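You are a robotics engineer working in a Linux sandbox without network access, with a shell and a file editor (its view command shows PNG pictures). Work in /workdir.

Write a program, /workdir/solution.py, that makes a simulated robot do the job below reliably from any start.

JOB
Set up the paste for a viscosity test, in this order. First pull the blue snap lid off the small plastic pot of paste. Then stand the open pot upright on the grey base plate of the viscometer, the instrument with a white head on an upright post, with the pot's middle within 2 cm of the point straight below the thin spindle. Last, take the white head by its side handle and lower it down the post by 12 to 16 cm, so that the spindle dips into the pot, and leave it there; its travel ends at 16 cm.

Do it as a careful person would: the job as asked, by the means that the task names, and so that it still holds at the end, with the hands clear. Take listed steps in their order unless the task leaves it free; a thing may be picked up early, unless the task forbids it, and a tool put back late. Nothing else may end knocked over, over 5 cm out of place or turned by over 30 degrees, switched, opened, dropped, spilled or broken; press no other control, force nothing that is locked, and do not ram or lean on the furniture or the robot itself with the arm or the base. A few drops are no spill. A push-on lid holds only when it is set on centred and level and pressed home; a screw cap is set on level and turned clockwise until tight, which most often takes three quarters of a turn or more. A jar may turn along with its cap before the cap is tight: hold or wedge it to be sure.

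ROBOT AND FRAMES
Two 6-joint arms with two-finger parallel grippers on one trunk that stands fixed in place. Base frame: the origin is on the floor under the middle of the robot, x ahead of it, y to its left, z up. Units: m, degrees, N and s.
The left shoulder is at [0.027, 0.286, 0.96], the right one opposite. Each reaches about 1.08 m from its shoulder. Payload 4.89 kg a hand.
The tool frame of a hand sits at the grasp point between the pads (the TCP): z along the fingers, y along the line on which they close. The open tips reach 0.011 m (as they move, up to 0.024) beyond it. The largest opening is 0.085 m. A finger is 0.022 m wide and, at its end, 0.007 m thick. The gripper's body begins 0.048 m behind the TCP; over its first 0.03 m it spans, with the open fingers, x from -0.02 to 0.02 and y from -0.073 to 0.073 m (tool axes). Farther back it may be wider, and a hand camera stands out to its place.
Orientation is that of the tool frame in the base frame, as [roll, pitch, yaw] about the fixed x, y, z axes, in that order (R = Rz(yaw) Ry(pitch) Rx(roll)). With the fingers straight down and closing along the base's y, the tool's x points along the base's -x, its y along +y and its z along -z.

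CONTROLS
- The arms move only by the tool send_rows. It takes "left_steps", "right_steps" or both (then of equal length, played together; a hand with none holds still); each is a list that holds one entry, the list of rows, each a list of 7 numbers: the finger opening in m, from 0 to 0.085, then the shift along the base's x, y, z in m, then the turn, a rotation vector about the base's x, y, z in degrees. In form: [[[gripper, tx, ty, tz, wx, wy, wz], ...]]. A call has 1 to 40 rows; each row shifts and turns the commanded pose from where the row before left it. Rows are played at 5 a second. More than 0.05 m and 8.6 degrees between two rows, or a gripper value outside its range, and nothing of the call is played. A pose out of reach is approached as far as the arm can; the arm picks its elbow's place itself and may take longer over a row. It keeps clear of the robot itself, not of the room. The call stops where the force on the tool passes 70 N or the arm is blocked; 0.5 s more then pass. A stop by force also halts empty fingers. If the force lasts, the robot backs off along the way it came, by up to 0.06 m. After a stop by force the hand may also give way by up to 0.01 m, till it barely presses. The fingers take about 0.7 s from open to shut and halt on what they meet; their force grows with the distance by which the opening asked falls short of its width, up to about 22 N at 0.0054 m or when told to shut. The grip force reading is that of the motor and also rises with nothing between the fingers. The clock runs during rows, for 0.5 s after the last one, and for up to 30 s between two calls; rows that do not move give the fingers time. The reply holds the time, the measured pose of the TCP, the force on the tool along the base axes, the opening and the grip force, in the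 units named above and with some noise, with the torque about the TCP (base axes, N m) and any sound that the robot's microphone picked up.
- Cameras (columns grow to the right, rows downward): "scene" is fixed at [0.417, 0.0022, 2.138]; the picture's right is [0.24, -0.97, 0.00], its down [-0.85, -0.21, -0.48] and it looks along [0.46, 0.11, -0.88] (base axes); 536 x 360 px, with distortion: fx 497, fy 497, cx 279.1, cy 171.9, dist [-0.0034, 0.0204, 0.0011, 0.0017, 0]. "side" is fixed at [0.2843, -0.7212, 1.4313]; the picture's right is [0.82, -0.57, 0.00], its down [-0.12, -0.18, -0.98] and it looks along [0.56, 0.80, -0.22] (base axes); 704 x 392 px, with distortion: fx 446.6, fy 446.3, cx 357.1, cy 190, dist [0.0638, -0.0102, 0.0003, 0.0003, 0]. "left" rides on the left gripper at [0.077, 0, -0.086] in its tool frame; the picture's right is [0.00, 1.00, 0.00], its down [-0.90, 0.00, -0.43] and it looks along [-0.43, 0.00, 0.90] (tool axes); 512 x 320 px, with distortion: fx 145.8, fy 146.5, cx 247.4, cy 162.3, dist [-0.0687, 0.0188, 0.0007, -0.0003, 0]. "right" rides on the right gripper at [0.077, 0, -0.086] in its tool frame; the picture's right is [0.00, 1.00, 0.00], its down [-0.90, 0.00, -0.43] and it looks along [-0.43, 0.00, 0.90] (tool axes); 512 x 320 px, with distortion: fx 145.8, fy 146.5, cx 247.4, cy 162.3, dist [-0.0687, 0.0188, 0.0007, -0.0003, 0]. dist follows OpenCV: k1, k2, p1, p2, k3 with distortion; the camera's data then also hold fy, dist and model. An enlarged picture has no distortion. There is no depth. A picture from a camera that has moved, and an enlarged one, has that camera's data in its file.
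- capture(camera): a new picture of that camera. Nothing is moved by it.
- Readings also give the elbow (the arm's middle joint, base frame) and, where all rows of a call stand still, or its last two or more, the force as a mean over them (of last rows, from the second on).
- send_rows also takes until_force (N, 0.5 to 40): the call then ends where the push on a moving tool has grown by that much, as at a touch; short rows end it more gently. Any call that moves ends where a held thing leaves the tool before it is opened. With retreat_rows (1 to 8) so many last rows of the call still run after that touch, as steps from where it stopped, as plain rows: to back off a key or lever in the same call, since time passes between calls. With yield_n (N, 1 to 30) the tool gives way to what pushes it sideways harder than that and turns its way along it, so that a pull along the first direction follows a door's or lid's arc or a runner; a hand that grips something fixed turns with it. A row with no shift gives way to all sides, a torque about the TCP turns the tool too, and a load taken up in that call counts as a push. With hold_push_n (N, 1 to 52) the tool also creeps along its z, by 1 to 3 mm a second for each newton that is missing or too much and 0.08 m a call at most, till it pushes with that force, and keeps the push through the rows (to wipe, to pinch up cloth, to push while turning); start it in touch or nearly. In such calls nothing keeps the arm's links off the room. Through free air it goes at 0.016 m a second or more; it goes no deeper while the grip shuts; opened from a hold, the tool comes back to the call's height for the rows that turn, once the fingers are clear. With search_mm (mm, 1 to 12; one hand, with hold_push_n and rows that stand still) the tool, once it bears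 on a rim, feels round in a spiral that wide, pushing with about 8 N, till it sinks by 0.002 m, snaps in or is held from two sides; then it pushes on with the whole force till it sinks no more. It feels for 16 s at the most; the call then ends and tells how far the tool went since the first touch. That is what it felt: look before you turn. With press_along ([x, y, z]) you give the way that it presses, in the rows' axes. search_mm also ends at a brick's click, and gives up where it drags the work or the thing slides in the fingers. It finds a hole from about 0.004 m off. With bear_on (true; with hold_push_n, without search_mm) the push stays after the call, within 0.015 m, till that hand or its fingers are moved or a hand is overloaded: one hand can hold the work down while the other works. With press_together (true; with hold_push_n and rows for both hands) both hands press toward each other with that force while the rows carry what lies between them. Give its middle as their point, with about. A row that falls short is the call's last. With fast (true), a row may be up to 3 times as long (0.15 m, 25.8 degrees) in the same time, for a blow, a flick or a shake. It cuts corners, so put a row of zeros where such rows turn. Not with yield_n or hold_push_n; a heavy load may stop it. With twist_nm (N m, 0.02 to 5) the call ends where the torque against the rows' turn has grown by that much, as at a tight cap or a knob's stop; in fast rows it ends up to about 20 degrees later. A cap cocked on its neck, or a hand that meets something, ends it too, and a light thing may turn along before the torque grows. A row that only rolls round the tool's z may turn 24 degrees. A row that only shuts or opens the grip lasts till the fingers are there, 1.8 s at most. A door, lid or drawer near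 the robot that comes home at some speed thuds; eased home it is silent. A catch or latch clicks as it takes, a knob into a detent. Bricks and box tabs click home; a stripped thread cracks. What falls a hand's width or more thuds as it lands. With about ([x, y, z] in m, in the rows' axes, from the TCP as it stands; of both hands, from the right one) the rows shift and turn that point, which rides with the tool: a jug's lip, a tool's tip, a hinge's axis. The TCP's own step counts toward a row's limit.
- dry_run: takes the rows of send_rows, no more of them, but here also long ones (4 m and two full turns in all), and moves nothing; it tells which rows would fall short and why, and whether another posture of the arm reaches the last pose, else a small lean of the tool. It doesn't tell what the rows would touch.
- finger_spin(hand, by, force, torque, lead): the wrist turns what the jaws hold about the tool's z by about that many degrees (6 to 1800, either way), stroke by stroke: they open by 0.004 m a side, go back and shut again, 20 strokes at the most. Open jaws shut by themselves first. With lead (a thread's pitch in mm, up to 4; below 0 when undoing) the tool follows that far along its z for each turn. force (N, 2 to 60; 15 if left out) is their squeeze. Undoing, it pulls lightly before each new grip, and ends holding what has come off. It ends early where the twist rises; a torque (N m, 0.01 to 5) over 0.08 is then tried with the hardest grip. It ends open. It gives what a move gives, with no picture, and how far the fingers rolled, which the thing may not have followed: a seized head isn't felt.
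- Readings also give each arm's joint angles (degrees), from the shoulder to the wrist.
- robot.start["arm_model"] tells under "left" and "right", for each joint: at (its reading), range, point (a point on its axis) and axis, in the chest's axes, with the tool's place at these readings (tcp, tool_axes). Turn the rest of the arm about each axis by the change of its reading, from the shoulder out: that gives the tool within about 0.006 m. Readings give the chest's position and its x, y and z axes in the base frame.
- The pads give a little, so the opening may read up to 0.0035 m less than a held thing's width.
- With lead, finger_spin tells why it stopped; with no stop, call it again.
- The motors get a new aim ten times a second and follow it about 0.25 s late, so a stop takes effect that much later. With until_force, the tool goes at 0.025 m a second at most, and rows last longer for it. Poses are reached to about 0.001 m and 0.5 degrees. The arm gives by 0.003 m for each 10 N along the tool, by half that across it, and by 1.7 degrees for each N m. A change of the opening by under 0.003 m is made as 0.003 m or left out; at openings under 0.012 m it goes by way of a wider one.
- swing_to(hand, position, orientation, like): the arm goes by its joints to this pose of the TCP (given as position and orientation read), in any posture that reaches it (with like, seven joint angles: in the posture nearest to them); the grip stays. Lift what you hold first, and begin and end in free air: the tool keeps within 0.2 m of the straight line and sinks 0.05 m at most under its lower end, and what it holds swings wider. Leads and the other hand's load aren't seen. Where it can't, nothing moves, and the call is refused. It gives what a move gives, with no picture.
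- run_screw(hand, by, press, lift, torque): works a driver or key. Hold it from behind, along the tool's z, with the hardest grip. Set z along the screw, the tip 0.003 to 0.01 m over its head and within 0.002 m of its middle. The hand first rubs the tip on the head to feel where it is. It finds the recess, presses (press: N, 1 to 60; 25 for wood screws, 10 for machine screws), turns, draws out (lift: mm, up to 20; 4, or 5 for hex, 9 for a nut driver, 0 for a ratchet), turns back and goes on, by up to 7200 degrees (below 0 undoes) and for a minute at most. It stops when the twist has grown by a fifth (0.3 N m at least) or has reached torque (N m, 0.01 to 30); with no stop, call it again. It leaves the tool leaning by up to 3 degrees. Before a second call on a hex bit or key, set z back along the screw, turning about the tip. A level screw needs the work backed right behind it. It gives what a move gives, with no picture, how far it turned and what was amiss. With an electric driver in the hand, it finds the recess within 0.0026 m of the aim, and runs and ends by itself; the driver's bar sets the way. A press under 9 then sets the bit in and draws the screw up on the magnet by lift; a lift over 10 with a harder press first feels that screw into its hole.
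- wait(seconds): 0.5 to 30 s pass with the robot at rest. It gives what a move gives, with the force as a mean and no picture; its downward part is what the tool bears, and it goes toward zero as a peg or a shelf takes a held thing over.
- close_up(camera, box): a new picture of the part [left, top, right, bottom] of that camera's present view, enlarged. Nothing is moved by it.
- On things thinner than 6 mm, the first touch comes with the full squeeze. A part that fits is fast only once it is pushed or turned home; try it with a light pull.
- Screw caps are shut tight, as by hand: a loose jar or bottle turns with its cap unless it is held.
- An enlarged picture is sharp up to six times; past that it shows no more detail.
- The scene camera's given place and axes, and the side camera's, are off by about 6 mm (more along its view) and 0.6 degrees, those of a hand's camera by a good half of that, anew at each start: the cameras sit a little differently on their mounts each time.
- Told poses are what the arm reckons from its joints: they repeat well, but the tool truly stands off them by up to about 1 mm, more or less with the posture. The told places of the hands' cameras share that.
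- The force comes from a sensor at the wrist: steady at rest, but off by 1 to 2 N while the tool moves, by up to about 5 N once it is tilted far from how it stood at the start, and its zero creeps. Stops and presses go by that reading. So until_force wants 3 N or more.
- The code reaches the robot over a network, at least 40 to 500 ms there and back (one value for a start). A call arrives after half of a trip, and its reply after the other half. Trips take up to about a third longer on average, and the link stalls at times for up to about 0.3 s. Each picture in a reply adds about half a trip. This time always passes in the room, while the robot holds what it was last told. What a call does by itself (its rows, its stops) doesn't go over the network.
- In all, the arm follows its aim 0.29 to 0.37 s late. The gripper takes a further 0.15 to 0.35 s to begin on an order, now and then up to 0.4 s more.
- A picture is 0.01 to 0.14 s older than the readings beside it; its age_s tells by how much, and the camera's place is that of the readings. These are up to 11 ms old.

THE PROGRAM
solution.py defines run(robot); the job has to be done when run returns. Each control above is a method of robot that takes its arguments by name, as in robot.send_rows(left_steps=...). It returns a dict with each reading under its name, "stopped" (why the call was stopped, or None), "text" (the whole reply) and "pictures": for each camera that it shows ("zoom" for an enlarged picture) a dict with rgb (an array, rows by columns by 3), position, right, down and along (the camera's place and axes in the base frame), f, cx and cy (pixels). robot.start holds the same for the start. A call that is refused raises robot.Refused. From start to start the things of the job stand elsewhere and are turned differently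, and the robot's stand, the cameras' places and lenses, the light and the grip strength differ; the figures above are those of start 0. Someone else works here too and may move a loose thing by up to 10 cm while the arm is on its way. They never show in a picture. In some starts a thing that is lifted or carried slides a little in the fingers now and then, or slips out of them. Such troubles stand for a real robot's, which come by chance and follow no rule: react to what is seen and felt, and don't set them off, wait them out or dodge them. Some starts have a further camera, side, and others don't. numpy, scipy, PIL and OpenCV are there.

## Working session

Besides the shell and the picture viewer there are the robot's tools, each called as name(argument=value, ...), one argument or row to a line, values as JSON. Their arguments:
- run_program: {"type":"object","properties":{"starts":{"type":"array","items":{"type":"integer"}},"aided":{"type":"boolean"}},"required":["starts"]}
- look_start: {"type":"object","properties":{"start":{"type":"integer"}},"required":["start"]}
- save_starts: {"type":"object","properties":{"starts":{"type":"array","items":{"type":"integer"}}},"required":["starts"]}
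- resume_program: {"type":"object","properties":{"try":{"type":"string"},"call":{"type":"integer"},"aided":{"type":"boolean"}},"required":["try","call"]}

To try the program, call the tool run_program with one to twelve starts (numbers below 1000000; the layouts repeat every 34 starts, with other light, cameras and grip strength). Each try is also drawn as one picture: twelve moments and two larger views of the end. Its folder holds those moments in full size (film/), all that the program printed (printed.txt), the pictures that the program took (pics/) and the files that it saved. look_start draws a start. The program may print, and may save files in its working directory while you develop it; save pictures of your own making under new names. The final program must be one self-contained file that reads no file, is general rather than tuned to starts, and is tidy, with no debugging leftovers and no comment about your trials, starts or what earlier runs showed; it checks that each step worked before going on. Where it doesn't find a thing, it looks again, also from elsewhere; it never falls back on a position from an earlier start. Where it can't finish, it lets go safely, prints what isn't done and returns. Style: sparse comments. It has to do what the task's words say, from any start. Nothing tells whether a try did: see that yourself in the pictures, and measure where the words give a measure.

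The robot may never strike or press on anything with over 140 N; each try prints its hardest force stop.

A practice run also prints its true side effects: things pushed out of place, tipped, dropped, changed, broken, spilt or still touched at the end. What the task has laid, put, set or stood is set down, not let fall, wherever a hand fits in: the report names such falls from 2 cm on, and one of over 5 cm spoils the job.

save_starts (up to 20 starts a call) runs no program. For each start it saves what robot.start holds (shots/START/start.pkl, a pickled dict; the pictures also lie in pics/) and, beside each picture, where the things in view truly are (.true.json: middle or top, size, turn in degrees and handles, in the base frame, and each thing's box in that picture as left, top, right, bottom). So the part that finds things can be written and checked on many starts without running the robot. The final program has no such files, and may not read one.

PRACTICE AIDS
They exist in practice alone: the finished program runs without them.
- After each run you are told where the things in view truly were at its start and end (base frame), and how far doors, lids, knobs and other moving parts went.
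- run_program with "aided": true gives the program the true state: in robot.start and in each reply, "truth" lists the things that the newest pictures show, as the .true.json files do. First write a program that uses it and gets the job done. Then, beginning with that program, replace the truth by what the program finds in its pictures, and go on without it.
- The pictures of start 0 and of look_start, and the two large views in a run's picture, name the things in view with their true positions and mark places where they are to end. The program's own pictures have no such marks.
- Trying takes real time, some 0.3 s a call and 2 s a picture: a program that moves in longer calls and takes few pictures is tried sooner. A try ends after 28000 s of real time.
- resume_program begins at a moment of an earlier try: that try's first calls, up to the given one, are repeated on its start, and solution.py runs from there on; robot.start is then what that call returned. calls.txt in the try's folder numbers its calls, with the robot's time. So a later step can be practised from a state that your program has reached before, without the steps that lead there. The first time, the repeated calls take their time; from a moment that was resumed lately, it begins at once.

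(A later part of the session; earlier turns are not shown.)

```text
99.3 pre right p [0.8422, -0.3672, 1.3083] o [-179.4, 81.5, -139.8] F [-2.5, 0.2, 2.8] M [-0.27, 0.25, -0.3] gap 0.0404 0.1 q [-22.3, 25.2, 0.0, 79.0, 176.6, 29.2, -15.5]   
   cap handle_pre [0.95, -0.15, 0.889] 0 [0.743, 0.151, 0.835] 0
101.2 pre right p [0.9559, -0.2717, 1.2884] o [-179.2, 82.4, -139.0] F [-3.2, -0.6, 2.1] M [-0.18, 0.17, -0.26] gap 0.0404 0.0 q [-11.4, 43.0, 0.0, 54.1, 174.9, 39.1, -9.6]   
104.0 in right p [0.9939, -0.2409, 1.2808] o [-179.2, 82.4, -139.1] F [-2.6, -0.8, 2.0] M [-0.18, 0.17, -0.18] gap 0.0404 0.1 q [-8.4, 50.4, 0.0, 42.0, 171.0, 42.0, -8.6]   
106.2 grip right p [0.9937, -0.2394, 1.2808] o [-178.6, 82.2, -138.4] F [-5.7, 1.8, 2.6] M [-0.76, 0.06, -0.33] gap 0.0136 39.7 q [-8.3, 50.3, 0.0, 42.0, 170.6, 42.1, -8.9]   
   zoom buttons_up [0.95, -0.15, 0.889] 0 [0.743, 0.151, 0.835] 0
111.1 lower right p [0.9938, -0.2397, 1.1338] o [-178.1, 82.5, -137.8] F [-4.4, 1.6, 7.6] M [-0.4, 0.16, -0.18] gap 0.0136 40.0 q [-8.3, 55.6, 0.0, 54.3, 188.5, 42.0, -8.7]   
113.7 grip right p [0.9938, -0.2397, 1.1333] o [-177.3, 82.4, -137.2] F [-2.5, -0.8, 2.8] M [-0.24, 0.26, -0.17] gap 0.0404 0.1 q [-8.3, 55.5, 0.0, 54.4, 188.5, 42.1, -8.9]   
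115.7 out right p [0.9028, -0.3168, 1.1475] o [179.6, 82.2, -140.2] F [-2.4, -0.4, 1.7] M [-0.15, 0.14, -0.22] gap 0.0404 0.0 q [-16.1, 41.8, 0.0, 77.8, 195.7, 34.5, -11.5]   
   zoom buttons_down [0.95, -0.15, 0.889] 0 [0.743, 0.151, 0.835] 0
   zoom end_zoom [0.95, -0.15, 0.889] 0 [0.743, 0.151, 0.835] 0

start 6: the program ran to its end; ended at 119 s after 75 calls; force stops 0; side effects: none; picture: runs/005_start6/film.png
truly, at the start (base frame, m): mixing cup middle [0.776, -0.034, 0.873], turned -24.0 degrees; viscometer base top [0.95, -0.05, 0.846], turned -90.0 degrees; viscometer head middle [0.969, -0.051, 1.282], slid to 0.0 (shut 0.0, open 0.16)
truly, at the end (base frame, m): mixing cup middle [0.952, -0.049, 0.889], turned -36.0 degrees; viscometer base top [0.95, -0.05, 0.846], turned -90.0 degrees; viscometer head middle [0.969, -0.051, 1.134], slid to 0.1484 (shut 0.0, open 0.16); viscometer start button middle [0.868, -0.072, 1.122], slid to -0.0 (shut 0.0, open 0.003); viscometer power button middle [0.868, -0.028, 1.122], slid to -0.0 (shut 0.0, open 0.003); viscometer spindle middle [0.95, -0.05, 0.909], turned to 0.0 degrees (shut 0.0, open 360.0); viscometer speed dial middle [1.08, -0.11, 0.857], turned to 0.0 degrees (shut 0.0, open 160.0); lid middle [0.742, 0.249, 0.835], turned -16.0 degrees; viscometer cord middle [1.148, -0.287, 0.838]
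truly, parts that move: viscometer head slides from 0 (shut) to 160 (open) mm: 0 at the start, 0 to 148.4 on the way, 148.4 at the end; viscometer start button slides from 0 (shut) to 3 (open) mm: -0 at the start, -0 to -0 on the way, -0 at the end; viscometer power button slides from 0 (shut) to 3 (open) mm: -0 at the start, -0 to -0 on the way, -0 at the end; viscometer spindle turns from 0 (shut) to 360 (open) degrees: 0 at the start, 0 to 0 on the way, 0 at the end; third electrical bench drawer slides from 0 (shut) to 360 (open) mm: 0 at the start, 0 to 0 on the way, 0 at the end; viscometer speed dial turns from 0 (shut) to 160 (open) degrees: 0 at the start, 0 to 0 on the way, 0 at the end; fourth electrical bench drawer slides from 0 (shut) to 360 (open) mm: 0 at the start, 0 to 0 on the way, 0 at the end
 gap 0.0853 0.1 q [12.8, 59.8, 0.0, 50.2, 8.1, -82.8, -1.3]   
88.5 out right p [0.8586, -0.0834, 0.9124] o [-179.2, -78.2, 19.3] F [-1.6, 1.2, 1.7] M [-0.08, 0.23, -0.16] gap 0.0853 0.1 q [11.6, 44.9, 0.0, 76.0, 19.0, -81.7, -1.6]   
   cap open_out [0.952, -0.049, 0.889] 0 [0.742, 0.249, 0.835] 0
   zoom open_zoom [0.952, -0.049, 0.889] 0 [0.742, 0.249, 0.835] 0
   cap open_left [0.952, -0.049, 0.889] 0 [0.742, 0.249, 0.835] 0
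   zoom open_zoom [0.952, -0.049, 0.889] 0 [0.742, 0.249, 0.835] 0
91.3 out right p [0.7478, -0.123, 0.9872] o [-179.2, -78.2, 19.3] F [-1.3, 1.2, 1.6] M [-0.07, 0.24, -0.14] gap 0.0853 0.1 q [9.7, 25.7, 0.0, 96.5, 20.1, -79.9, -2.0]   
94.0  right p [0.5502, -0.3494, 1.151] o [-180.0, -77.7, 19.9] F [-1.5, 1.7, 1.6] M [-0.09, 0.23, -0.22] gap 0.0853 0.1 q [-32.2, -16.4, 0.0, 116.8, -9.1, -39.6, -15.3]   
97.6 swing right p [0.4502, -0.4507, 1.2503] o [179.6, 0.0, 179.8] F [-0.8, 0.4, 0.1] M [-0.07, -0.1, 0.0] gap 0.0853 0.1 q [-24.7, -14.3, 0.0, 86.4, 71.9, 89.7, -24.5]   
100.9 pre right p [0.8422, -0.2664, 1.3092] o [-176.8, 81.6, -137.1] F [-2.3, 0.8, 2.1] M [-0.18, 0.18, -0.2] gap 0.0405 0.0 q [-12.9, 24.9, 0.0, 79.5, 180.8, 38.2, -11.3]   
   cap handle_pre [0.952, -0.049, 0.889] 0 [0.742, 0.249, 0.835] 0
103.7 pre right p [0.957, -0.1723, 1.2881] o [178.8, 82.3, -141.1] F [-2.6, 1.4, 1.3] M [-0.12, 0.1, -0.31] gap 0.0405 0.1 q [-3.3, 44.6, 0.0, 51.2, 175.3, 47.1, -7.1]   
107.5 in right p [0.9929, -0.1403, 1.2812] o [178.8, 82.3, -141.0] F [-2.5, 0.8, 1.1] M [-0.1, 0.08, -0.22] gap 0.0405 0.0 q [-0.7, 52.8, 0.0, 37.5, 170.1, 49.6, -6.5]   
109.7 grip right p [0.9935, -0.1404, 1.2812] o [-178.3, 82.3, -138.7] F [-3.3, 0.9, 1.1] M [-0.61, 0.14, -0.31] gap 0.0135 29.7 q [-0.5, 52.7, 0.0, 37.7, 170.3, 50.3, -6.7]   
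   zoom buttons_up [0.952, -0.049, 0.889] 0 [0.742, 0.249, 0.835] 0
114.6 lower right p [0.9934, -0.1404, 1.133] o [-177.7, 82.5, -138.2] F [-1.9, 0.8, 6.6] M [-0.64, 0.2, -0.26] gap 0.0135 29.4 q [-0.5, 57.4, 0.0, 50.9, 188.6, 50.3, -6.5]   
116.7 grip right p [0.9935, -0.1404, 1.1306] o [178.7, 82.1, -141.5] F [-1.9, 0.5, 1.6] M [-0.13, 0.15, -0.12] gap 0.0405 0.0 q [-0.6, 57.4, 0.0, 51.0, 188.1, 50.1, -6.5]   
118.7 out right p [0.9026, -0.2158, 1.1475] o [178.7, 82.2, -141.6] F [-2.2, 1.0, 1.4] M [-0.13, 0.14, -0.23] gap 0.0405 0.1 q [-7.3, 42.1, 0.0, 77.3, 198.0, 43.6, -8.2]   
   zoom buttons_down [0.952, -0.049, 0.889] 0 [0.742, 0.249, 0.835] 0
   zoom end_zoom [0.952, -0.049, 0.889] 0 [0.742, 0.249, 0.835] 0

start 9: the program ran to its end; ended at 125 s after 76 calls; force stops 0; side effects: none; picture: runs/005_start9/film.png
truly, at the start (base frame, m): mixing cup middle [0.995, 0.1, 0.873], turned -51.0 degrees; viscometer base top [0.95, -0.05, 0.846], turned -90.0 degrees; viscometer head middle [0.969, -0.051, 1.282], slid to 0.0 (shut 0.0, open 0.16)
truly, at the end (base frame, m): mixing cup middle [0.951, -0.05, 0.889], turned -81.0 degrees; viscometer base top [0.95, -0.05, 0.846], turned -90.0 degrees; viscometer head middle [0.969, -0.051, 1.134], slid to 0.1477 (shut 0.0, open 0.16); viscometer start button middle [0.868, -0.072, 1.123], slid to -0.0 (shut 0.0, open 0.003); viscometer power button middle [0.868, -0.028, 1.123], slid to -0.0 (shut 0.0, open 0.003); viscometer spindle middle [0.95, -0.05, 0.91], turned to 0.0 degrees (shut 0.0, open 360.0); viscometer speed dial middle [1.08, -0.11, 0.857], turned to 0.0 degrees (shut 0.0, open 160.0); lid middle [0.74, 0.249, 0.835], turned -56.0 degrees; viscometer cord middle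 [1.148, -0.287, 0.838]
truly, parts that move: viscometer head slides from 0 (shut) to 160 (open) mm: 0 at the start, 0 to 147.7 on the way, 147.7 at the end; viscometer start button slides from 0 (shut) to 3 (open) mm: -0 at the start, -0 to -0 on the way, -0 at the end; viscometer power button slides from 0 (shut) to 3 (open) mm: -0 at the start, -0 to -0 on the way, -0 at the end; viscometer spindle turns from 0 (shut) to 360 (open) degrees: 0 at the start, 0 to 0 on the way, 0 at the end; viscometer speed dial turns from 0 (shut) to 160 (open) degrees: 0 at the start, 0 to 0 on the way, 0 at the end; third electrical bench drawer slides from 0 (shut) to 360 (open) mm: 0 at the start, 0 to 0 on the way, 0 at the end; fourth electrical bench drawer slides from 0 (shut) to 360 (open) mm: 0 at the start, 0 to 0 on the way, 0 at the end
, -0.19, 0.38] gap 0.0847 0.1 q [12.8, 60.3, 0.0, 50.4, 8.6, -82.8, -1.2]   
94.5 out right p [0.8586, -0.0833, 0.9054] o [-178.2, -78.1, 18.3] F [0.9, -2.6, -2.6] M [0.16, -0.31, 0.29] gap 0.0847 0.1 q [11.6, 45.4, 0.0, 76.2, 19.5, -81.6, -1.4]   
   cap open_out [0.951, -0.05, 0.889] 0 [0.74, 0.249, 0.835] 0
   zoom open_zoom [0.951, -0.05, 0.889] 0 [0.74, 0.249, 0.835] 0
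   cap open_left [0.951, -0.05, 0.889] 0 [0.74, 0.249, 0.835] 0
   zoom open_zoom [0.951, -0.05, 0.889] 0 [0.74, 0.249, 0.835] 0
97.6 out right p [0.7474, -0.1237, 0.9803] o [-178.2, -78.1, 18.3] F [0.5, -2.3, -2.0] M [0.11, -0.22, 0.23] gap 0.0847 0.1 q [9.6, 26.1, 0.0, 96.9, 20.9, -79.7, -1.8]   
100.3  right p [0.5507, -0.3488, 1.15] o [178.9, -77.8, 20.8] F [1.3, -2.5, -2.6] M [0.14, -0.27, 0.31] gap 0.0847 0.0 q [-31.9, -16.4, 0.0, 117.0, -8.6, -40.0, -15.2]   
103.9 swing right p [0.4498, -0.4497, 1.2504] o [179.8, 0.0, -180.0] F [0.1, 0.4, -0.3] M [-0.06, 0.01, 0.0] gap 0.0847 0.1 q [-24.5, -14.4, 0.0, 86.5, 72.0, 89.8, -24.5]   
107.2 pre right p [0.8424, -0.2666, 1.3091] o [-178.6, 81.5, -139.1] F [0.0, -3.4, -1.8] M [0.19, -0.18, 0.3] gap 0.0401 0.0 q [-12.9, 24.9, 0.0, 79.6, 180.8, 38.4, -11.0]   
   cap handle_pre [0.951, -0.05, 0.889] 0 [0.74, 0.249, 0.835] 0
109.3 pre right p [0.9555, -0.1719, 1.2867] o [177.6, 82.3, -142.1] F [0.5, -2.8, -2.1] M [0.19, -0.18, 0.29] gap 0.0401 0.1 q [-3.4, 44.5, 0.0, 51.7, 175.5, 46.8, -7.0]   
112.2 in right p [0.9939, -0.1411, 1.2823] o [-180.0, 82.3, -139.9] F [1.2, -3.3, -2.6] M [0.24, -0.25, 0.4] gap 0.0401 0.0 q [-0.7, 53.0, 0.0, 36.9, 169.8, 49.6, -6.6]   
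114.4 grip right p [0.9933, -0.14, 1.2823] o [-178.0, 82.3, -137.8] F [-1.9, -1.5, -2.3] M [0.05, -0.26, 0.37] gap 0.0136 27.0 q [-0.7, 52.9, 0.0, 37.1, 169.8, 49.6, -6.9]   
   zoom buttons_up [0.951, -0.05, 0.889] 0 [0.74, 0.249, 0.835] 0
119.4 lower right p [0.9934, -0.1401, 1.1347] o [-177.3, 82.6, -137.2] F [0.2, -0.7, 2.2] M [0.04, -0.37, 0.29] gap 0.0136 26.9 q [-0.7, 57.5, 0.0, 50.4, 188.2, 49.6, -6.7]   
122.1 grip right p [0.9934, -0.14, 1.1345] o [-177.0, 82.5, -136.8] F [0.2, -2.4, -2.4] M [0.2, -0.25, 0.22] gap 0.0405 0.0 q [-0.7, 57.5, 0.0, 50.5, 188.2, 49.6, -6.8]   
124.2 out right p [0.9032, -0.2171, 1.1488] o [179.5, 82.2, -140.5] F [0.5, -2.5, -2.2] M [0.19, -0.2, 0.26] gap 0.0405 0.1 q [-7.5, 42.2, 0.0, 76.9, 197.7, 43.1, -8.4]   
   zoom buttons_down [0.951, -0.05, 0.889] 0 [0.74, 0.249, 0.835] 0
   zoom end_zoom [0.951, -0.05, 0.889] 0 [0.74, 0.249, 0.835] 0

start 10: the program ran to its end; ended at 122 s after 75 calls; force stops 0; side effects: none; picture: runs/005_start10/film.png
truly, at the start (base frame, m): mixing cup middle [0.675, 0.512, 0.873], turned -31.0 degrees; viscometer base top [0.95, -0.05, 0.846], turned -90.0 degrees; viscometer head middle [0.969, -0.051, 1.282], slid to 0.0 (shut 0.0, open 0.16)
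truly, at the end (base frame, m): mixing cup middle [0.949, -0.049, 0.889], turned -159.0 degrees; viscometer base top [0.95, -0.05, 0.846], turned -90.0 degrees; viscometer head middle [0.969, -0.051, 1.134], slid to 0.1477 (shut 0.0, open 0.16); viscometer start button middle [0.868, -0.072, 1.123], slid to -0.0 (shut 0.0, open 0.003); viscometer power button middle [0.868, -0.028, 1.123], slid to -0.0 (shut 0.0, open 0.003); viscometer spindle middle [0.95, -0.05, 0.91], turned to 0.0 degrees (shut 0.0, open 360.0); viscometer speed dial middle [1.08, -0.11, 0.857], turned to 0.0 degrees (shut 0.0, open 160.0); lid middle [0.742, 0.249, 0.835], turned -134.0 degrees; viscometer cord middle [1.148, -0.287, 0.838]
truly, parts that move: viscometer head slides from 0 (shut) to 160 (open) mm: 0 at the start, 0 to 147.7 on the way, 147.7 at the end; viscometer start button slides from 0 (shut) to 3 (open) mm: -0 at the start, -0 to -0 on the way, -0 at the end; viscometer power button slides from 0 (shut) to 3 (open) mm: -0 at the start, -0 to -0 on the way, -0 at the end; viscometer spindle turns from 0 (shut) to 360 (open) degrees: 0 at the start, 0 to 0 on the way, 0 at the end; withstand tester voltage dial turns from 0 (shut) to 230 (open) degrees: 0 at the start, 0 to 0 on the way, 0 at the end; withstand tester stop button slides from 0 (shut) to 3 (open) mm: -0 at the start, -0 to -0 on the way, -0 at the end; third electrical bench drawer slides from 0 (shut) to 360 (open) mm: 0 at the start, 0 to 0 on the way, 0 at the end; viscometer speed dial turns from 0 (shut) to 160 (open) degrees: 0 at the start, 0 to 0 on the way, 0 at the end
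 0.1 q [12.9, 60.3, 0.0, 50.5, 8.8, -83.2, -1.7]   
93.3 out right p [0.8582, -0.0839, 0.9046] o [179.0, -78.1, 20.9] F [2.0, 2.3, -0.5] M [0.05, -0.04, -0.21] gap 0.0848 0.1 q [11.7, 45.4, 0.0, 76.3, 19.7, -82.0, -1.9]   
   cap open_out [0.949, -0.049, 0.889] 0 [0.742, 0.249, 0.835] 0
   zoom open_zoom [0.949, -0.049, 0.889] 0 [0.742, 0.249, 0.835] 0
   cap open_left [0.949, -0.049, 0.889] 0 [0.742, 0.249, 0.835] 0
   zoom open_zoom [0.949, -0.049, 0.889] 0 [0.742, 0.249, 0.835] 0
95.8 out right p [0.7472, -0.1231, 0.9793] o [178.9, -78.1, 21.0] F [1.5, 2.3, -1.0] M [0.08, -0.13, -0.25] gap 0.0848 0.1 q [9.8, 26.2, 0.0, 97.0, 21.1, -80.2, -2.3]   
98.5  right p [0.5502, -0.3491, 1.1505] o [178.9, -78.1, 21.0] F [1.8, 1.9, -0.7] M [0.07, -0.07, -0.18] gap 0.0848 0.0 q [-32.0, -16.5, 0.0, 117.2, -8.3, -39.7, -15.0]   
102.0 swing right p [0.4502, -0.4506, 1.2498] o [179.8, 0.1, 179.9] F [-0.5, -0.2, -0.9] M [0.01, -0.05, -0.01] gap 0.0848 0.1 q [-24.6, -14.4, 0.0, 86.5, 72.1, 89.8, -24.6]   
105.3 pre right p [0.8426, -0.2665, 1.3082] o [-179.1, 81.5, -139.2] F [2.2, 3.1, -0.1] M [0.01, -0.05, -0.09] gap 0.0405 0.0 q [-13.0, 25.1, 0.0, 79.4, 180.7, 38.0, -11.1]   
   cap handle_pre [0.949, -0.049, 0.889] 0 [0.742, 0.249, 0.835] 0
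107.1 pre right p [0.9559, -0.1719, 1.2882] o [179.2, 82.3, -140.7] F [1.9, 2.9, -0.3] M [0.06, -0.09, -0.11] gap 0.0405 0.0 q [-3.3, 44.5, 0.0, 51.5, 175.4, 47.1, -7.1]   
109.9 in right p [0.9939, -0.1402, 1.2812] o [-178.7, 82.0, -138.9] F [2.0, 3.2, -1.0] M [0.11, -0.13, -0.14] gap 0.0405 0.1 q [-0.6, 52.7, 0.0, 37.4, 169.7, 50.2, -6.9]   
111.9 grip right p [0.9937, -0.1401, 1.2814] o [-177.5, 82.1, -137.7] F [1.5, 3.8, 0.0] M [0.06, -0.12, -0.16] gap 0.0136 29.9 q [-0.6, 52.7, 0.0, 37.4, 169.8, 50.1, -7.0]   
   zoom buttons_up [0.949, -0.049, 0.889] 0 [0.742, 0.249, 0.835] 0
116.7 lower right p [0.9936, -0.1404, 1.1341] o [-176.9, 82.3, -137.1] F [2.7, 3.6, 3.9] M [-0.27, 0.02, -0.13] gap 0.0136 29.5 q [-0.6, 57.4, 0.0, 50.7, 188.1, 50.1, -6.9]   
119.1 grip right p [0.9936, -0.1404, 1.1337] o [-176.8, 82.3, -137.1] F [2.2, 3.1, -0.9] M [0.12, -0.11, -0.11] gap 0.0405 0.1 q [-0.6, 57.3, 0.0, 50.8, 188.1, 50.1, -6.9]   
121.1 out right p [0.9033, -0.2162, 1.1481] o [-179.3, 82.0, -139.5] F [2.5, 3.3, -0.6] M [0.08, -0.07, -0.13] gap 0.0405 0.1 q [-7.3, 42.1, 0.0, 77.1, 197.6, 43.6, -8.6]   
   zoom buttons_down [0.949, -0.049, 0.889] 0 [0.742, 0.249, 0.835] 0
   zoom end_zoom [0.949, -0.049, 0.889] 0 [0.742, 0.249, 0.835] 0

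start 20: the program ran to its end; ended at 127 s after 75 calls; force stops 0; side effects: none; picture: runs/005_start20/film.png
truly, at the start (base frame, m): mixing cup middle [0.889, 0.558, 0.873], turned -20.0 degrees; viscometer base top [0.95, -0.05, 0.846], turned -90.0 degrees; viscometer head middle [0.969, -0.051, 1.282], slid to 0.0 (shut 0.0, open 0.16)
truly, at the end (base frame, m): mixing cup middle [0.95, -0.05, 0.889], turned -149.0 degrees; viscometer base top [0.95, -0.05, 0.846], turned -90.0 degrees; viscometer head middle [0.969, -0.051, 1.135], slid to 0.1476 (shut 0.0, open 0.16); viscometer start button middle [0.868, -0.072, 1.123], slid to -0.0 (shut 0.0, open 0.003); viscometer power button middle [0.868, -0.028, 1.123], slid to -0.0 (shut 0.0, open 0.003); viscometer spindle middle [0.95, -0.05, 0.91], turned to 0.0 degrees (shut 0.0, open 360.0); viscometer speed dial middle [1.08, -0.11, 0.857], turned to 0.0 degrees (shut 0.0, open 160.0); lid middle [0.74, 0.25, 0.835], turned -124.0 degrees; viscometer cord middle [1.148, -0.287, 0.838]
truly, parts that move: viscometer head slides from 0 (shut) to 160 (open) mm: 0 at the start, 0 to 147.6 on the way, 147.6 at the end; viscometer start button slides from 0 (shut) to 3 (open) mm: -0 at the start, -0 to -0 on the way, -0 at the end; viscometer power button slides from 0 (shut) to 3 (open) mm: -0 at the start, -0 to -0 on the way, -0 at the end; viscometer spindle turns from 0 (shut) to 360 (open) degrees: 0 at the start, 0 to 0 on the way, 0 at the end; withstand tester voltage dial turns from 0 (shut) to 230 (open) degrees: 0 at the start, 0 to 0 on the way, 0 at the end; withstand tester stop button slides from 0 (shut) to 3 (open) mm: -0 at the start, -0 to -0 on the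 way, -0 at the end; withstand tester start button slides from 0 (shut) to 3 (open) mm: -0 at the start, -0 to -0 on the way, -0 at the end; third electrical bench drawer slides from 0 (shut) to 360 (open) mm: 0 at the start, 0 to 0 on the way, 0 at the end
] F [2.4, 0.2, 0.0] M [0.06, 0.13, 0.14] gap 0.0849 0.0 q [12.7, 60.3, 0.0, 50.3, 8.4, -82.6, -1.7]   
94.9 out right p [0.8587, -0.0833, 0.9061] o [179.6, -78.0, 20.6] F [3.1, -0.2, -0.3] M [0.1, 0.12, 0.21] gap 0.0849 0.0 q [11.6, 45.3, 0.0, 76.1, 19.3, -81.5, -1.9]   
   cap open_out [0.95, -0.05, 0.889] 0 [0.74, 0.25, 0.835] 0
   zoom open_zoom [0.95, -0.05, 0.889] 0 [0.74, 0.25, 0.835] 0
   cap open_left [0.95, -0.05, 0.889] 0 [0.74, 0.25, 0.835] 0
   zoom open_zoom [0.95, -0.05, 0.889] 0 [0.74, 0.25, 0.835] 0
97.7 out right p [0.7474, -0.1249, 0.9804] o [179.6, -77.9, 20.6] F [2.9, -1.0, -0.2] M [0.11, 0.13, 0.29] gap 0.0849 0.0 q [9.5, 26.0, 0.0, 97.0, 20.7, -79.5, -2.3]   
100.3  right p [0.5505, -0.3492, 1.1501] o [179.7, -78.0, 20.0] F [2.5, -0.7, -0.6] M [0.12, 0.05, 0.23] gap 0.0849 0.1 q [-31.9, -16.5, 0.0, 117.2, -8.3, -40.0, -14.8]   
103.8 swing right p [0.4502, -0.4499, 1.2504] o [179.8, -0.1, 179.9] F [0.7, 0.3, -0.8] M [-0.05, 0.1, -0.01] gap 0.0849 0.0 q [-24.5, -14.3, 0.0, 86.3, 71.9, 89.9, -24.4]   
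107.9 pre right p [0.8423, -0.2676, 1.3095] o [-178.9, 82.2, -139.1] F [2.2, -1.3, 0.3] M [0.06, 0.1, 0.39] gap 0.0396 0.1 q [-13.0, 25.2, 0.0, 79.5, 181.9, 37.9, -10.3]   
   cap handle_pre [0.95, -0.05, 0.889] 0 [0.74, 0.25, 0.835] 0
110.7 pre right p [0.956, -0.1728, 1.2876] o [-178.7, 82.0, -138.7] F [2.5, -0.9, 0.2] M [0.06, 0.1, 0.39] gap 0.0396 0.1 q [-3.3, 44.3, 0.0, 51.7, 175.1, 47.3, -7.6]   
114.4 in right p [0.9943, -0.1388, 1.2802] o [177.8, 82.1, -142.2] F [2.1, -1.2, 0.3] M [0.04, 0.1, 0.39] gap 0.0396 0.1 q [-0.5, 53.0, 0.0, 37.1, 169.7, 49.9, -6.4]   
116.6 grip right p [0.9947, -0.1393, 1.2802] o [-178.8, 82.1, -138.9] F [3.8, -3.3, 0.9] M [0.06, -0.11, 0.41] gap 0.0135 30.0 q [-0.5, 52.9, 0.0, 37.1, 169.7, 50.1, -6.9]   
   zoom buttons_up [0.95, -0.05, 0.889] 0 [0.74, 0.25, 0.835] 0
121.5 lower right p [0.9944, -0.1396, 1.1333] o [-178.2, 82.3, -138.2] F [3.1, -2.5, 4.7] M [-0.45, 0.09, 0.32] gap 0.0135 30.1 q [-0.6, 57.6, 0.0, 50.4, 187.8, 50.0, -6.8]   
123.8 grip right p [0.9946, -0.1394, 1.1305] o [-179.8, 81.8, -139.9] F [2.3, -1.4, 0.1] M [0.07, 0.1, 0.43] gap 0.0405 0.0 q [-0.6, 57.5, 0.0, 50.6, 187.4, 50.0, -7.0]   
125.8 out right p [0.9022, -0.215, 1.1478] o [-179.7, 81.9, -139.8] F [2.6, -0.6, -1.0] M [0.18, -0.02, 0.36] gap 0.0405 0.1 q [-7.2, 42.0, 0.0, 77.3, 197.5, 43.5, -8.7]   
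   zoom buttons_down [0.95, -0.05, 0.889] 0 [0.74, 0.25, 0.835] 0
   zoom end_zoom [0.95, -0.05, 0.889] 0 [0.74, 0.25, 0.835] 0

start 21: the program ran to its end; ended at 121 s after 75 calls; force stops 0; side effects: none; picture: runs/005_start21/film.png
truly, at the start (base frame, m): mixing cup middle [0.635, 0.36, 0.873], turned 55.0 degrees; viscometer base top [0.95, -0.1, 0.846], turned -90.0 degrees; viscometer head middle [0.969, -0.101, 1.282], slid to 0.0 (shut 0.0, open 0.16)
truly, at the end (base frame, m): mixing cup middle [0.95, -0.1, 0.889], turned -60.0 degrees; viscometer base top [0.95, -0.1, 0.846], turned -90.0 degrees; viscometer head middle [0.969, -0.101, 1.134], slid to 0.1477 (shut 0.0, open 0.16); viscometer start button middle [0.868, -0.122, 1.123], slid to -0.0 (shut 0.0, open 0.003); viscometer power button middle [0.868, -0.078, 1.123], slid to -0.0 (shut 0.0, open 0.003); viscometer spindle middle [0.95, -0.1, 0.91], turned to 0.0 degrees (shut 0.0, open 360.0); viscometer speed dial middle [1.08, -0.16, 0.857], turned to 0.0 degrees (shut 0.0, open 160.0); lid middle [0.741, 0.198, 0.835], turned -34.0 degrees; viscometer cord middle [1.148, -0.336, 0.838]
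truly, parts that move: viscometer head slides from 0 (shut) to 160 (open) mm: 0 at the start, 0 to 147.7 on the way, 147.7 at the end; viscometer start button slides from 0 (shut) to 3 (open) mm: -0 at the start, -0 to -0 on the way, -0 at the end; viscometer power button slides from 0 (shut) to 3 (open) mm: -0 at the start, -0 to -0 on the way, -0 at the end; viscometer spindle turns from 0 (shut) to 360 (open) degrees: 0 at the start, 0 to 0 on the way, 0 at the end; withstand tester voltage dial turns from 0 (shut) to 230 (open) degrees: 0 at the start, 0 to 0 on the way, 0 at the end; third electrical bench drawer slides from 0 (shut) to 360 (open) mm: 0 at the start, 0 to 0 on the way, 0 at the end; viscometer speed dial turns from 0 (shut) to 160 (open) degrees: 0 at the start, 0 to 0 on the way, 0 at the end; fourth electrical bench drawer slides from 0 (shut) to 360 (open) mm: 0 at the start, 0 to 0 on the way, 0 at the end
05, 0.18] gap 0.0848 0.1 q [8.8, 57.4, 0.0, 56.3, 11.7, -79.0, -2.3]   
91.5 out right p [0.8584, -0.1341, 0.9046] o [-179.9, -78.2, 19.9] F [-2.3, -2.0, -0.8] M [0.14, -0.01, 0.22] gap 0.0848 0.0 q [6.9, 43.3, 0.0, 80.5, 21.6, -77.2, -2.7]   
   cap open_out [0.95, -0.1, 0.889] 0 [0.741, 0.198, 0.835] 0
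   zoom open_zoom [0.95, -0.1, 0.889] 0 [0.741, 0.198, 0.835] 0
   cap open_left [0.95, -0.1, 0.889] 0 [0.741, 0.198, 0.835] 0
   zoom open_zoom [0.95, -0.1, 0.889] 0 [0.741, 0.198, 0.835] 0
94.2 out right p [0.7483, -0.1735, 0.9804] o [180.0, -77.8, 20.0] F [-2.1, -1.7, -1.1] M [0.14, -0.04, 0.18] gap 0.0848 0.1 q [3.9, 24.0, 0.0, 100.0, 21.4, -74.3, -3.5]   
96.8  right p [0.5493, -0.3501, 1.1507] o [179.5, -78.2, 20.4] F [-2.4, -1.8, -1.2] M [0.15, -0.08, 0.2] gap 0.0848 0.0 q [-32.4, -16.7, 0.0, 117.3, -8.2, -39.2, -14.9]   
100.3 swing right p [0.4506, -0.4504, 1.2499] o [-179.9, -0.1, 179.8] F [-0.6, 0.1, 0.2] M [-0.02, -0.08, -0.02] gap 0.0848 0.1 q [-24.3, -14.2, 0.0, 86.4, 72.1, 90.1, -24.2]   
103.7 pre right p [0.8415, -0.3168, 1.3086] o [-178.5, 82.0, -138.4] F [-2.2, -2.4, -0.5] M [0.14, 0.06, 0.15] gap 0.0409 0.1 q [-17.8, 25.1, 0.0, 79.6, 179.9, 33.1, -12.7]   
   cap handle_pre [0.95, -0.1, 0.889] 0 [0.741, 0.198, 0.835] 0
105.5 pre right p [0.9545, -0.2216, 1.288] o [179.3, 82.2, -140.6] F [-2.5, -2.0, -0.4] M [0.13, 0.06, 0.09] gap 0.0409 0.1 q [-7.3, 43.2, 0.0, 53.7, 175.4, 43.2, -8.3]   
108.4 in right p [0.9946, -0.1904, 1.2817] o [178.5, 81.7, -141.4] F [-2.1, -2.0, -0.6] M [0.15, 0.04, 0.12] gap 0.0409 0.1 q [-4.5, 51.2, 0.0, 40.0, 169.6, 46.0, -7.8]   
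110.6 grip right p [0.9939, -0.1897, 1.2819] o [-178.7, 81.8, -138.6] F [-5.5, -0.4, -0.7] M [-0.09, 0.05, 0.06] gap 0.0137 23.3 q [-4.5, 51.1, 0.0, 40.1, 169.8, 46.0, -8.2]   
   zoom buttons_up [0.95, -0.1, 0.889] 0 [0.741, 0.198, 0.835] 0
115.5 lower right p [0.9939, -0.1894, 1.1344] o [-177.8, 82.0, -137.7] F [-4.9, -1.0, 4.2] M [0.19, -0.21, 0.16] gap 0.0137 22.5 q [-4.4, 56.1, 0.0, 52.9, 187.9, 46.0, -8.1]   
117.9 grip right p [0.9938, -0.1894, 1.1344] o [-177.3, 82.0, -137.2] F [-2.5, -1.8, -0.4] M [0.13, 0.06, 0.09] gap 0.0403 0.1 q [-4.4, 56.0, 0.0, 53.0, 187.9, 46.0, -8.2]   
120.1 out right p [0.9038, -0.2662, 1.1485] o [179.0, 82.0, -141.1] F [-2.6, -1.3, -0.6] M [0.14, 0.04, 0.0] gap 0.0403 0.1 q [-11.7, 41.7, 0.0, 77.8, 196.7, 39.1, -9.8]   
   zoom buttons_down [0.95, -0.1, 0.889] 0 [0.741, 0.198, 0.835] 0
   zoom end_zoom [0.95, -0.1, 0.889] 0 [0.741, 0.198, 0.835] 0

start 25: the program ran to its end; ended at 114 s after 75 calls; force stops 1, the hardest at 70 N; side effects: none; picture: runs/005_start25/film.png
truly, at the start (base frame, m): mixing cup middle [1.049, 0.288, 0.873], turned 159.0 degrees; viscometer base top [0.95, -0.1, 0.846], turned -90.0 degrees; viscometer head middle [0.969, -0.101, 1.282], slid to 0.0 (shut 0.0, open 0.16)
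truly, at the end (base frame, m): mixing cup middle [0.916, -0.112, 0.889], turned 76.0 degrees; viscometer base top [0.95, -0.1, 0.846], turned -90.0 degrees; viscometer head middle [0.969, -0.101, 1.183], slid to 0.099 (shut 0.0, open 0.16); viscometer start button middle [0.868, -0.122, 1.172], slid to -0.0 (shut 0.0, open 0.003); viscometer power button middle [0.868, -0.078, 1.172], slid to -0.0 (shut 0.0, open 0.003); viscometer spindle middle [0.95, -0.1, 0.958], turned to 0.1 degrees (shut 0.0, open 360.0); lid middle [0.74, 0.2, 0.835], turned 101.0 degrees; viscometer speed dial middle [1.08, -0.16, 0.857], turned to 0.0 degrees (shut 0.0, open 160.0); viscometer cord middle [1.148, -0.337, 0.838]
truly, parts that move: viscometer head slides from 0 (shut) to 160 (open) mm: 0 at the start, 0 to 99 on the way, 99 at the end; viscometer start button slides from 0 (shut) to 3 (open) mm: -0 at the start, -0 to -0 on the way, -0 at the end; viscometer power button slides from 0 (shut) to 3 (open) mm: -0 at the start, -0 to -0 on the way, -0 at the end; viscometer spindle turns from 0 (shut) to 360 (open) degrees: 0 at the start, 0 to 0.1 on the way, 0.1 at the end; viscometer speed dial turns from 0 (shut) to 160 (open) degrees: 0 at the start, 0 to 0 on the way, 0 at the end; third electrical bench drawer slides from 0 (shut) to 360 (open) mm: 0 at the start, 0 to 0 on the way, 0 at the end; fourth electrical bench drawer slides from 0 (shut) to 360 (open) mm: 0 at the start, 0 to 0 on the way, 0 at the end
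oom open_zoom [0.916, -0.112, 0.889] 0 [0.74, 0.2, 0.835] 0
87.2 out right p [0.7479, -0.1737, 0.991] o [178.7, -77.8, 21.2] F [-2.2, -0.7, 0.8] M [-0.01, 0.1, -0.07] gap 0.0848 0.1 q [3.9, 23.2, 0.0, 99.4, 19.9, -74.4, -3.8]   
89.6  right p [0.551, -0.349, 1.1496] o [-179.2, -77.8, 19.1] F [-1.8, -0.4, -0.3] M [0.04, -0.02, -0.08] gap 0.0848 0.1 q [-32.0, -16.3, 0.0, 117.0, -8.6, -39.7, -14.9]   
93.0 swing right p [0.4504, -0.4502, 1.2497] o [179.7, 0.0, -179.9] F [-0.6, 0.7, -0.3] M [-0.09, -0.06, 0.0] gap 0.0848 0.0 q [-24.6, -14.3, 0.0, 86.5, 72.1, 89.7, -24.7]   
97.0 pre right p [0.8416, -0.3171, 1.3096] o [179.0, 81.9, -141.5] F [-0.9, -0.4, 0.7] M [-0.05, 0.12, -0.09] gap 0.0397 0.0 q [-17.7, 24.9, 0.0, 79.7, 179.8, 33.6, -12.2]   
   cap handle_pre [0.916, -0.112, 0.889] 0 [0.74, 0.2, 0.835] 0
98.9 pre right p [0.9557, -0.2216, 1.2871] o [180.0, 82.2, -139.9] F [-2.0, -0.6, -0.5] M [0.05, -0.03, -0.17] gap 0.0397 0.0 q [-7.3, 43.4, 0.0, 53.5, 175.5, 43.1, -8.4]   
102.5 in right p [0.9948, -0.1903, 1.2816] o [179.7, 81.8, -140.2] F [-2.6, -1.2, 0.3] M [-0.01, 0.04, -0.16] gap 0.0397 0.0 q [-4.5, 51.3, 0.0, 39.9, 169.7, 45.9, -8.0]   
104.6 grip right p [0.994, -0.1898, 1.2813] o [-178.1, 81.8, -137.9] F [-4.2, 1.7, 0.1] M [0.07, -0.35, -0.19] gap 0.0136 43.3 q [-4.5, 51.2, 0.0, 40.0, 169.8, 46.0, -8.3]   
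   zoom buttons_up [0.916, -0.112, 0.889] 0 [0.74, 0.2, 0.835] 0
109.0 lower right p [0.9932, -0.19, 1.1765] o [-175.0, 83.4, -134.8] F [-5.4, -0.2, 2.7] M [0.0, 0.07, -0.25] gap 0.0136 44.3 q [-4.6, 54.7, 0.0, 50.2, 185.7, 45.6, -7.0] STOP stopped in row 19 (right hand): the force on the tool passed its limit at 70 N (the readings are from after the stop); the commanded pose is now the measured one ['stops so far: 1, the hardest at 70 N', 'stopped in row 19 (right hand): the force on the tool passed its limit at 70 N (the readings are from after the stop); the commanded pose is now the measured one']
111.4 grip right p [0.9932, -0.19, 1.1765] o [-175.8, 83.3, -135.4] F [-1.4, 0.4, 0.4] M [-0.04, 0.09, -0.2] gap 0.04 0.1 q [-4.6, 54.6, 0.0, 50.1, 185.4, 45.4, -7.1]   ['stops so far: 1, the hardest at 70 N']
113.3 out right p [0.9033, -0.2664, 1.1923] o [-176.5, 83.1, -135.7] F [-2.4, -0.7, 0.1] M [0.01, 0.03, -0.21] gap 0.04 0.0 q [-12.0, 39.7, 0.0, 74.9, 193.4, 37.8, -9.4]   ['stops so far: 1, the hardest at 70 N']
   zoom buttons_down [0.916, -0.112, 0.889] 0 [0.74, 0.2, 0.835] 0
   zoom end_zoom [0.916, -0.112, 0.889] 0 [0.74, 0.2, 0.835] 0

start 26: the program ran to its end; ended at 113 s after 75 calls; force stops 0; side effects: none; picture: runs/005_start26/film.png
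truly, at the start (base frame, m): mixing cup middle [0.859, 0.454, 0.873], turned 116.0 degrees; viscometer base top [0.95, -0.05, 0.846], turned -90.0 degrees; viscometer head middle [0.969, -0.051, 1.282], slid to 0.0 (shut 0.0, open 0.16)
truly, at the end (base frame, m): mixing cup middle [0.951, -0.05, 0.889], turned -7.0 degrees; viscometer base top [0.95, -0.05, 0.846], turned -90.0 degrees; viscometer head middle [0.969, -0.051, 1.134], slid to 0.1481 (shut 0.0, open 0.16); viscometer start button middle [0.868, -0.072, 1.123], slid to -0.0 (shut 0.0, open 0.003); viscometer power button middle [0.868, -0.028, 1.123], slid to -0.0 (shut 0.0, open 0.003); viscometer spindle middle [0.95, -0.05, 0.909], turned to 0.0 degrees (shut 0.0, open 360.0); viscometer speed dial middle [1.08, -0.11, 0.857], turned to 0.0 degrees (shut 0.0, open 160.0); lid middle [0.739, 0.252, 0.835], turned 17.0 degrees; viscometer cord middle [1.148, -0.287, 0.838]
truly, parts that move: viscometer head slides from 0 (shut) to 160 (open) mm: 0 at the start, 0 to 148.1 on the way, 148.1 at the end; viscometer start button slides from 0 (shut) to 3 (open) mm: -0 at the start, -0 to -0 on the way, -0 at the end; viscometer power button slides from 0 (shut) to 3 (open) mm: -0 at the start, -0 to -0 on the way, -0 at the end; viscometer spindle turns from 0 (shut) to 360 (open) degrees: 0 at the start, 0 to 0 on the way, 0 at the end; withstand tester voltage dial turns from 0 (shut) to 230 (open) degrees: 0 at the start, 0 to 0 on the way, 0 at the end; third electrical bench drawer slides from 0 (shut) to 360 (open) mm: 0 at the start, 0 to 0 on the way, 0 at the end; withstand tester stop button slides from 0 (shut) to 3 (open) mm: -0 at the start, -0 to -0 on the way, -0 at the end;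 viscometer speed dial turns from 0 (shut) to 160 (open) degrees: 0 at the start, 0 to 0 on the way, 0 at the end
.5, 0.11] gap 0.0851 0.1 q [12.8, 60.2, 0.0, 50.6, 9.0, -83.0, -1.5]   
83.9 out right p [0.8587, -0.0834, 0.9049] o [-180.0, -78.3, 19.9] F [-1.5, -2.2, 3.5] M [-0.02, 0.4, 0.26] gap 0.0851 0.1 q [11.7, 45.4, 0.0, 76.3, 19.9, -81.9, -1.7]   
   cap open_out [0.951, -0.05, 0.889] 0 [0.739, 0.252, 0.835] 0
   zoom open_zoom [0.951, -0.05, 0.889] 0 [0.739, 0.252, 0.835] 0
   cap open_left [0.951, -0.05, 0.889] 0 [0.739, 0.252, 0.835] 0
   zoom open_zoom [0.951, -0.05, 0.889] 0 [0.739, 0.252, 0.835] 0
85.8 out right p [0.7473, -0.1239, 0.9808] o [179.9, -78.3, 20.0] F [-1.6, -1.2, 3.0] M [-0.03, 0.33, 0.11] gap 0.0851 0.2 q [9.7, 26.0, 0.0, 97.1, 21.2, -80.0, -2.1]   
88.3  right p [0.5503, -0.3492, 1.1495] o [-180.0, -77.9, 20.2] F [-1.9, -1.3, 2.8] M [-0.02, 0.29, 0.11] gap 0.0851 0.0 q [-32.2, -16.3, 0.0, 117.1, -8.6, -39.2, -15.2]   
91.7 swing right p [0.4506, -0.4503, 1.25] o [180.0, 0.1, 179.8] F [-1.5, -0.4, 0.1] M [0.08, -0.22, 0.01] gap 0.0851 0.1 q [-24.5, -14.4, 0.0, 86.6, 72.2, 89.9, -24.3]   
95.6 pre right p [0.8403, -0.2683, 1.309] o [-178.7, 81.7, -138.6] F [-1.9, -2.6, 2.7] M [-0.12, 0.22, 0.12] gap 0.0403 0.1 q [-13.2, 24.9, 0.0, 79.7, 180.8, 37.4, -11.2]   
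   cap handle_pre [0.951, -0.05, 0.889] 0 [0.739, 0.252, 0.835] 0
97.3 pre right p [0.9561, -0.1714, 1.2874] o [179.5, 82.0, -140.7] F [-1.7, -3.3, 2.9] M [-0.13, 0.23, 0.22] gap 0.0403 0.0 q [-3.1, 44.3, 0.0, 51.8, 175.2, 47.6, -7.3]   
100.9 in right p [0.9947, -0.1399, 1.2818] o [179.9, 82.0, -139.9] F [-1.0, -2.6, 2.7] M [-0.1, 0.24, 0.22] gap 0.0403 0.1 q [-0.7, 53.2, 0.0, 36.5, 169.2, 49.6, -6.8]   
103.0 grip right p [0.9943, -0.1394, 1.2817] o [-177.9, 82.1, -137.7] F [-3.0, -0.5, 2.9] M [0.17, -0.08, 0.22] gap 0.0137 41.3 q [-0.6, 53.1, 0.0, 36.7, 169.4, 49.7, -7.1]   
   zoom buttons_up [0.951, -0.05, 0.889] 0 [0.739, 0.252, 0.835] 0
107.6 lower right p [0.9944, -0.1393, 1.1337] o [-177.4, 82.4, -137.1] F [-2.7, 0.6, 6.7] M [-0.59, 0.32, 0.05] gap 0.0137 40.6 q [-0.6, 57.7, 0.0, 50.1, 187.8, 49.6, -6.9]   
110.3 grip right p [0.9944, -0.1393, 1.1335] o [-176.7, 82.3, -136.5] F [-1.9, -2.1, 2.3] M [-0.09, 0.18, 0.09] gap 0.04 0.1 q [-0.6, 57.7, 0.0, 50.2, 187.8, 49.7, -7.0]   
112.2 out right p [0.9039, -0.2161, 1.1487] o [-177.9, 82.1, -137.8] F [-2.1, -2.2, 2.9] M [-0.13, 0.23, 0.03] gap 0.04 0.1 q [-7.3, 42.3, 0.0, 76.8, 197.4, 43.2, -8.8]   
   zoom buttons_down [0.951, -0.05, 0.889] 0 [0.739, 0.252, 0.835] 0
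   zoom end_zoom [0.951, -0.05, 0.889] 0 [0.739, 0.252, 0.835] 0

start 28: the program ran to its end; ended at 129 s after 75 calls; force stops 0; side effects: none; picture: runs/005_start28/film.png
truly, at the start (base frame, m): mixing cup middle [0.767, -0.214, 0.873], turned -99.0 degrees; viscometer base top [0.95, -0.1, 0.846], turned -90.0 degrees; viscometer head middle [0.969, -0.101, 1.282], slid to 0.0 (shut 0.0, open 0.16)
truly, at the end (base frame, m): mixing cup middle [0.95, -0.1, 0.889], turned -108.0 degrees; viscometer base top [0.95, -0.1, 0.846], turned -90.0 degrees; viscometer head middle [0.969, -0.101, 1.134], slid to 0.1478 (shut 0.0, open 0.16); viscometer start button middle [0.868, -0.122, 1.123], slid to -0.0 (shut 0.0, open 0.003); viscometer power button middle [0.868, -0.078, 1.123], slid to -0.0 (shut 0.0, open 0.003); viscometer spindle middle [0.95, -0.1, 0.91], turned to 0.0 degrees (shut 0.0, open 360.0); viscometer speed dial middle [1.08, -0.16, 0.857], turned to 0.0 degrees (shut 0.0, open 160.0); lid middle [0.741, 0.2, 0.835], turned -82.0 degrees; viscometer cord middle [1.148, -0.337, 0.838]
truly, parts that move: viscometer head slides from 0 (shut) to 160 (open) mm: 0 at the start, 0 to 147.8 on the way, 147.8 at the end; viscometer start button slides from 0 (shut) to 3 (open) mm: -0 at the start, -0 to -0 on the way, -0 at the end; viscometer power button slides from 0 (shut) to 3 (open) mm: -0 at the start, -0 to -0 on the way, -0 at the end; viscometer spindle turns from 0 (shut) to 360 (open) degrees: 0 at the start, 0 to 0 on the way, 0 at the end; viscometer speed dial turns from 0 (shut) to 160 (open) degrees: 0 at the start, 0 to 0 on the way, 0 at the end; fourth electrical bench drawer slides from 0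 (shut) to 360 (open) mm: 0 at the start, 0 to 0 on the way, 0 at the end; third electrical bench drawer slides from 0 (shut) to 360 (open) mm: 0 at the start, 0 to 0 on the way, 0 at the end
 -0.1] M [-0.09, -0.01, -0.22] gap 0.0851 0.1 q [8.9, 57.5, 0.0, 55.8, 10.9, -79.2, -2.3]   
97.0 out right p [0.8578, -0.1335, 0.905] o [-179.7, -77.8, 19.6] F [-1.8, 1.2, -0.5] M [-0.1, -0.05, -0.3] gap 0.0851 0.0 q [7.0, 43.2, 0.0, 80.3, 20.9, -77.4, -2.7]   
   cap open_out [0.95, -0.1, 0.889] 0 [0.741, 0.2, 0.835] 0
   zoom open_zoom [0.95, -0.1, 0.889] 0 [0.741, 0.2, 0.835] 0
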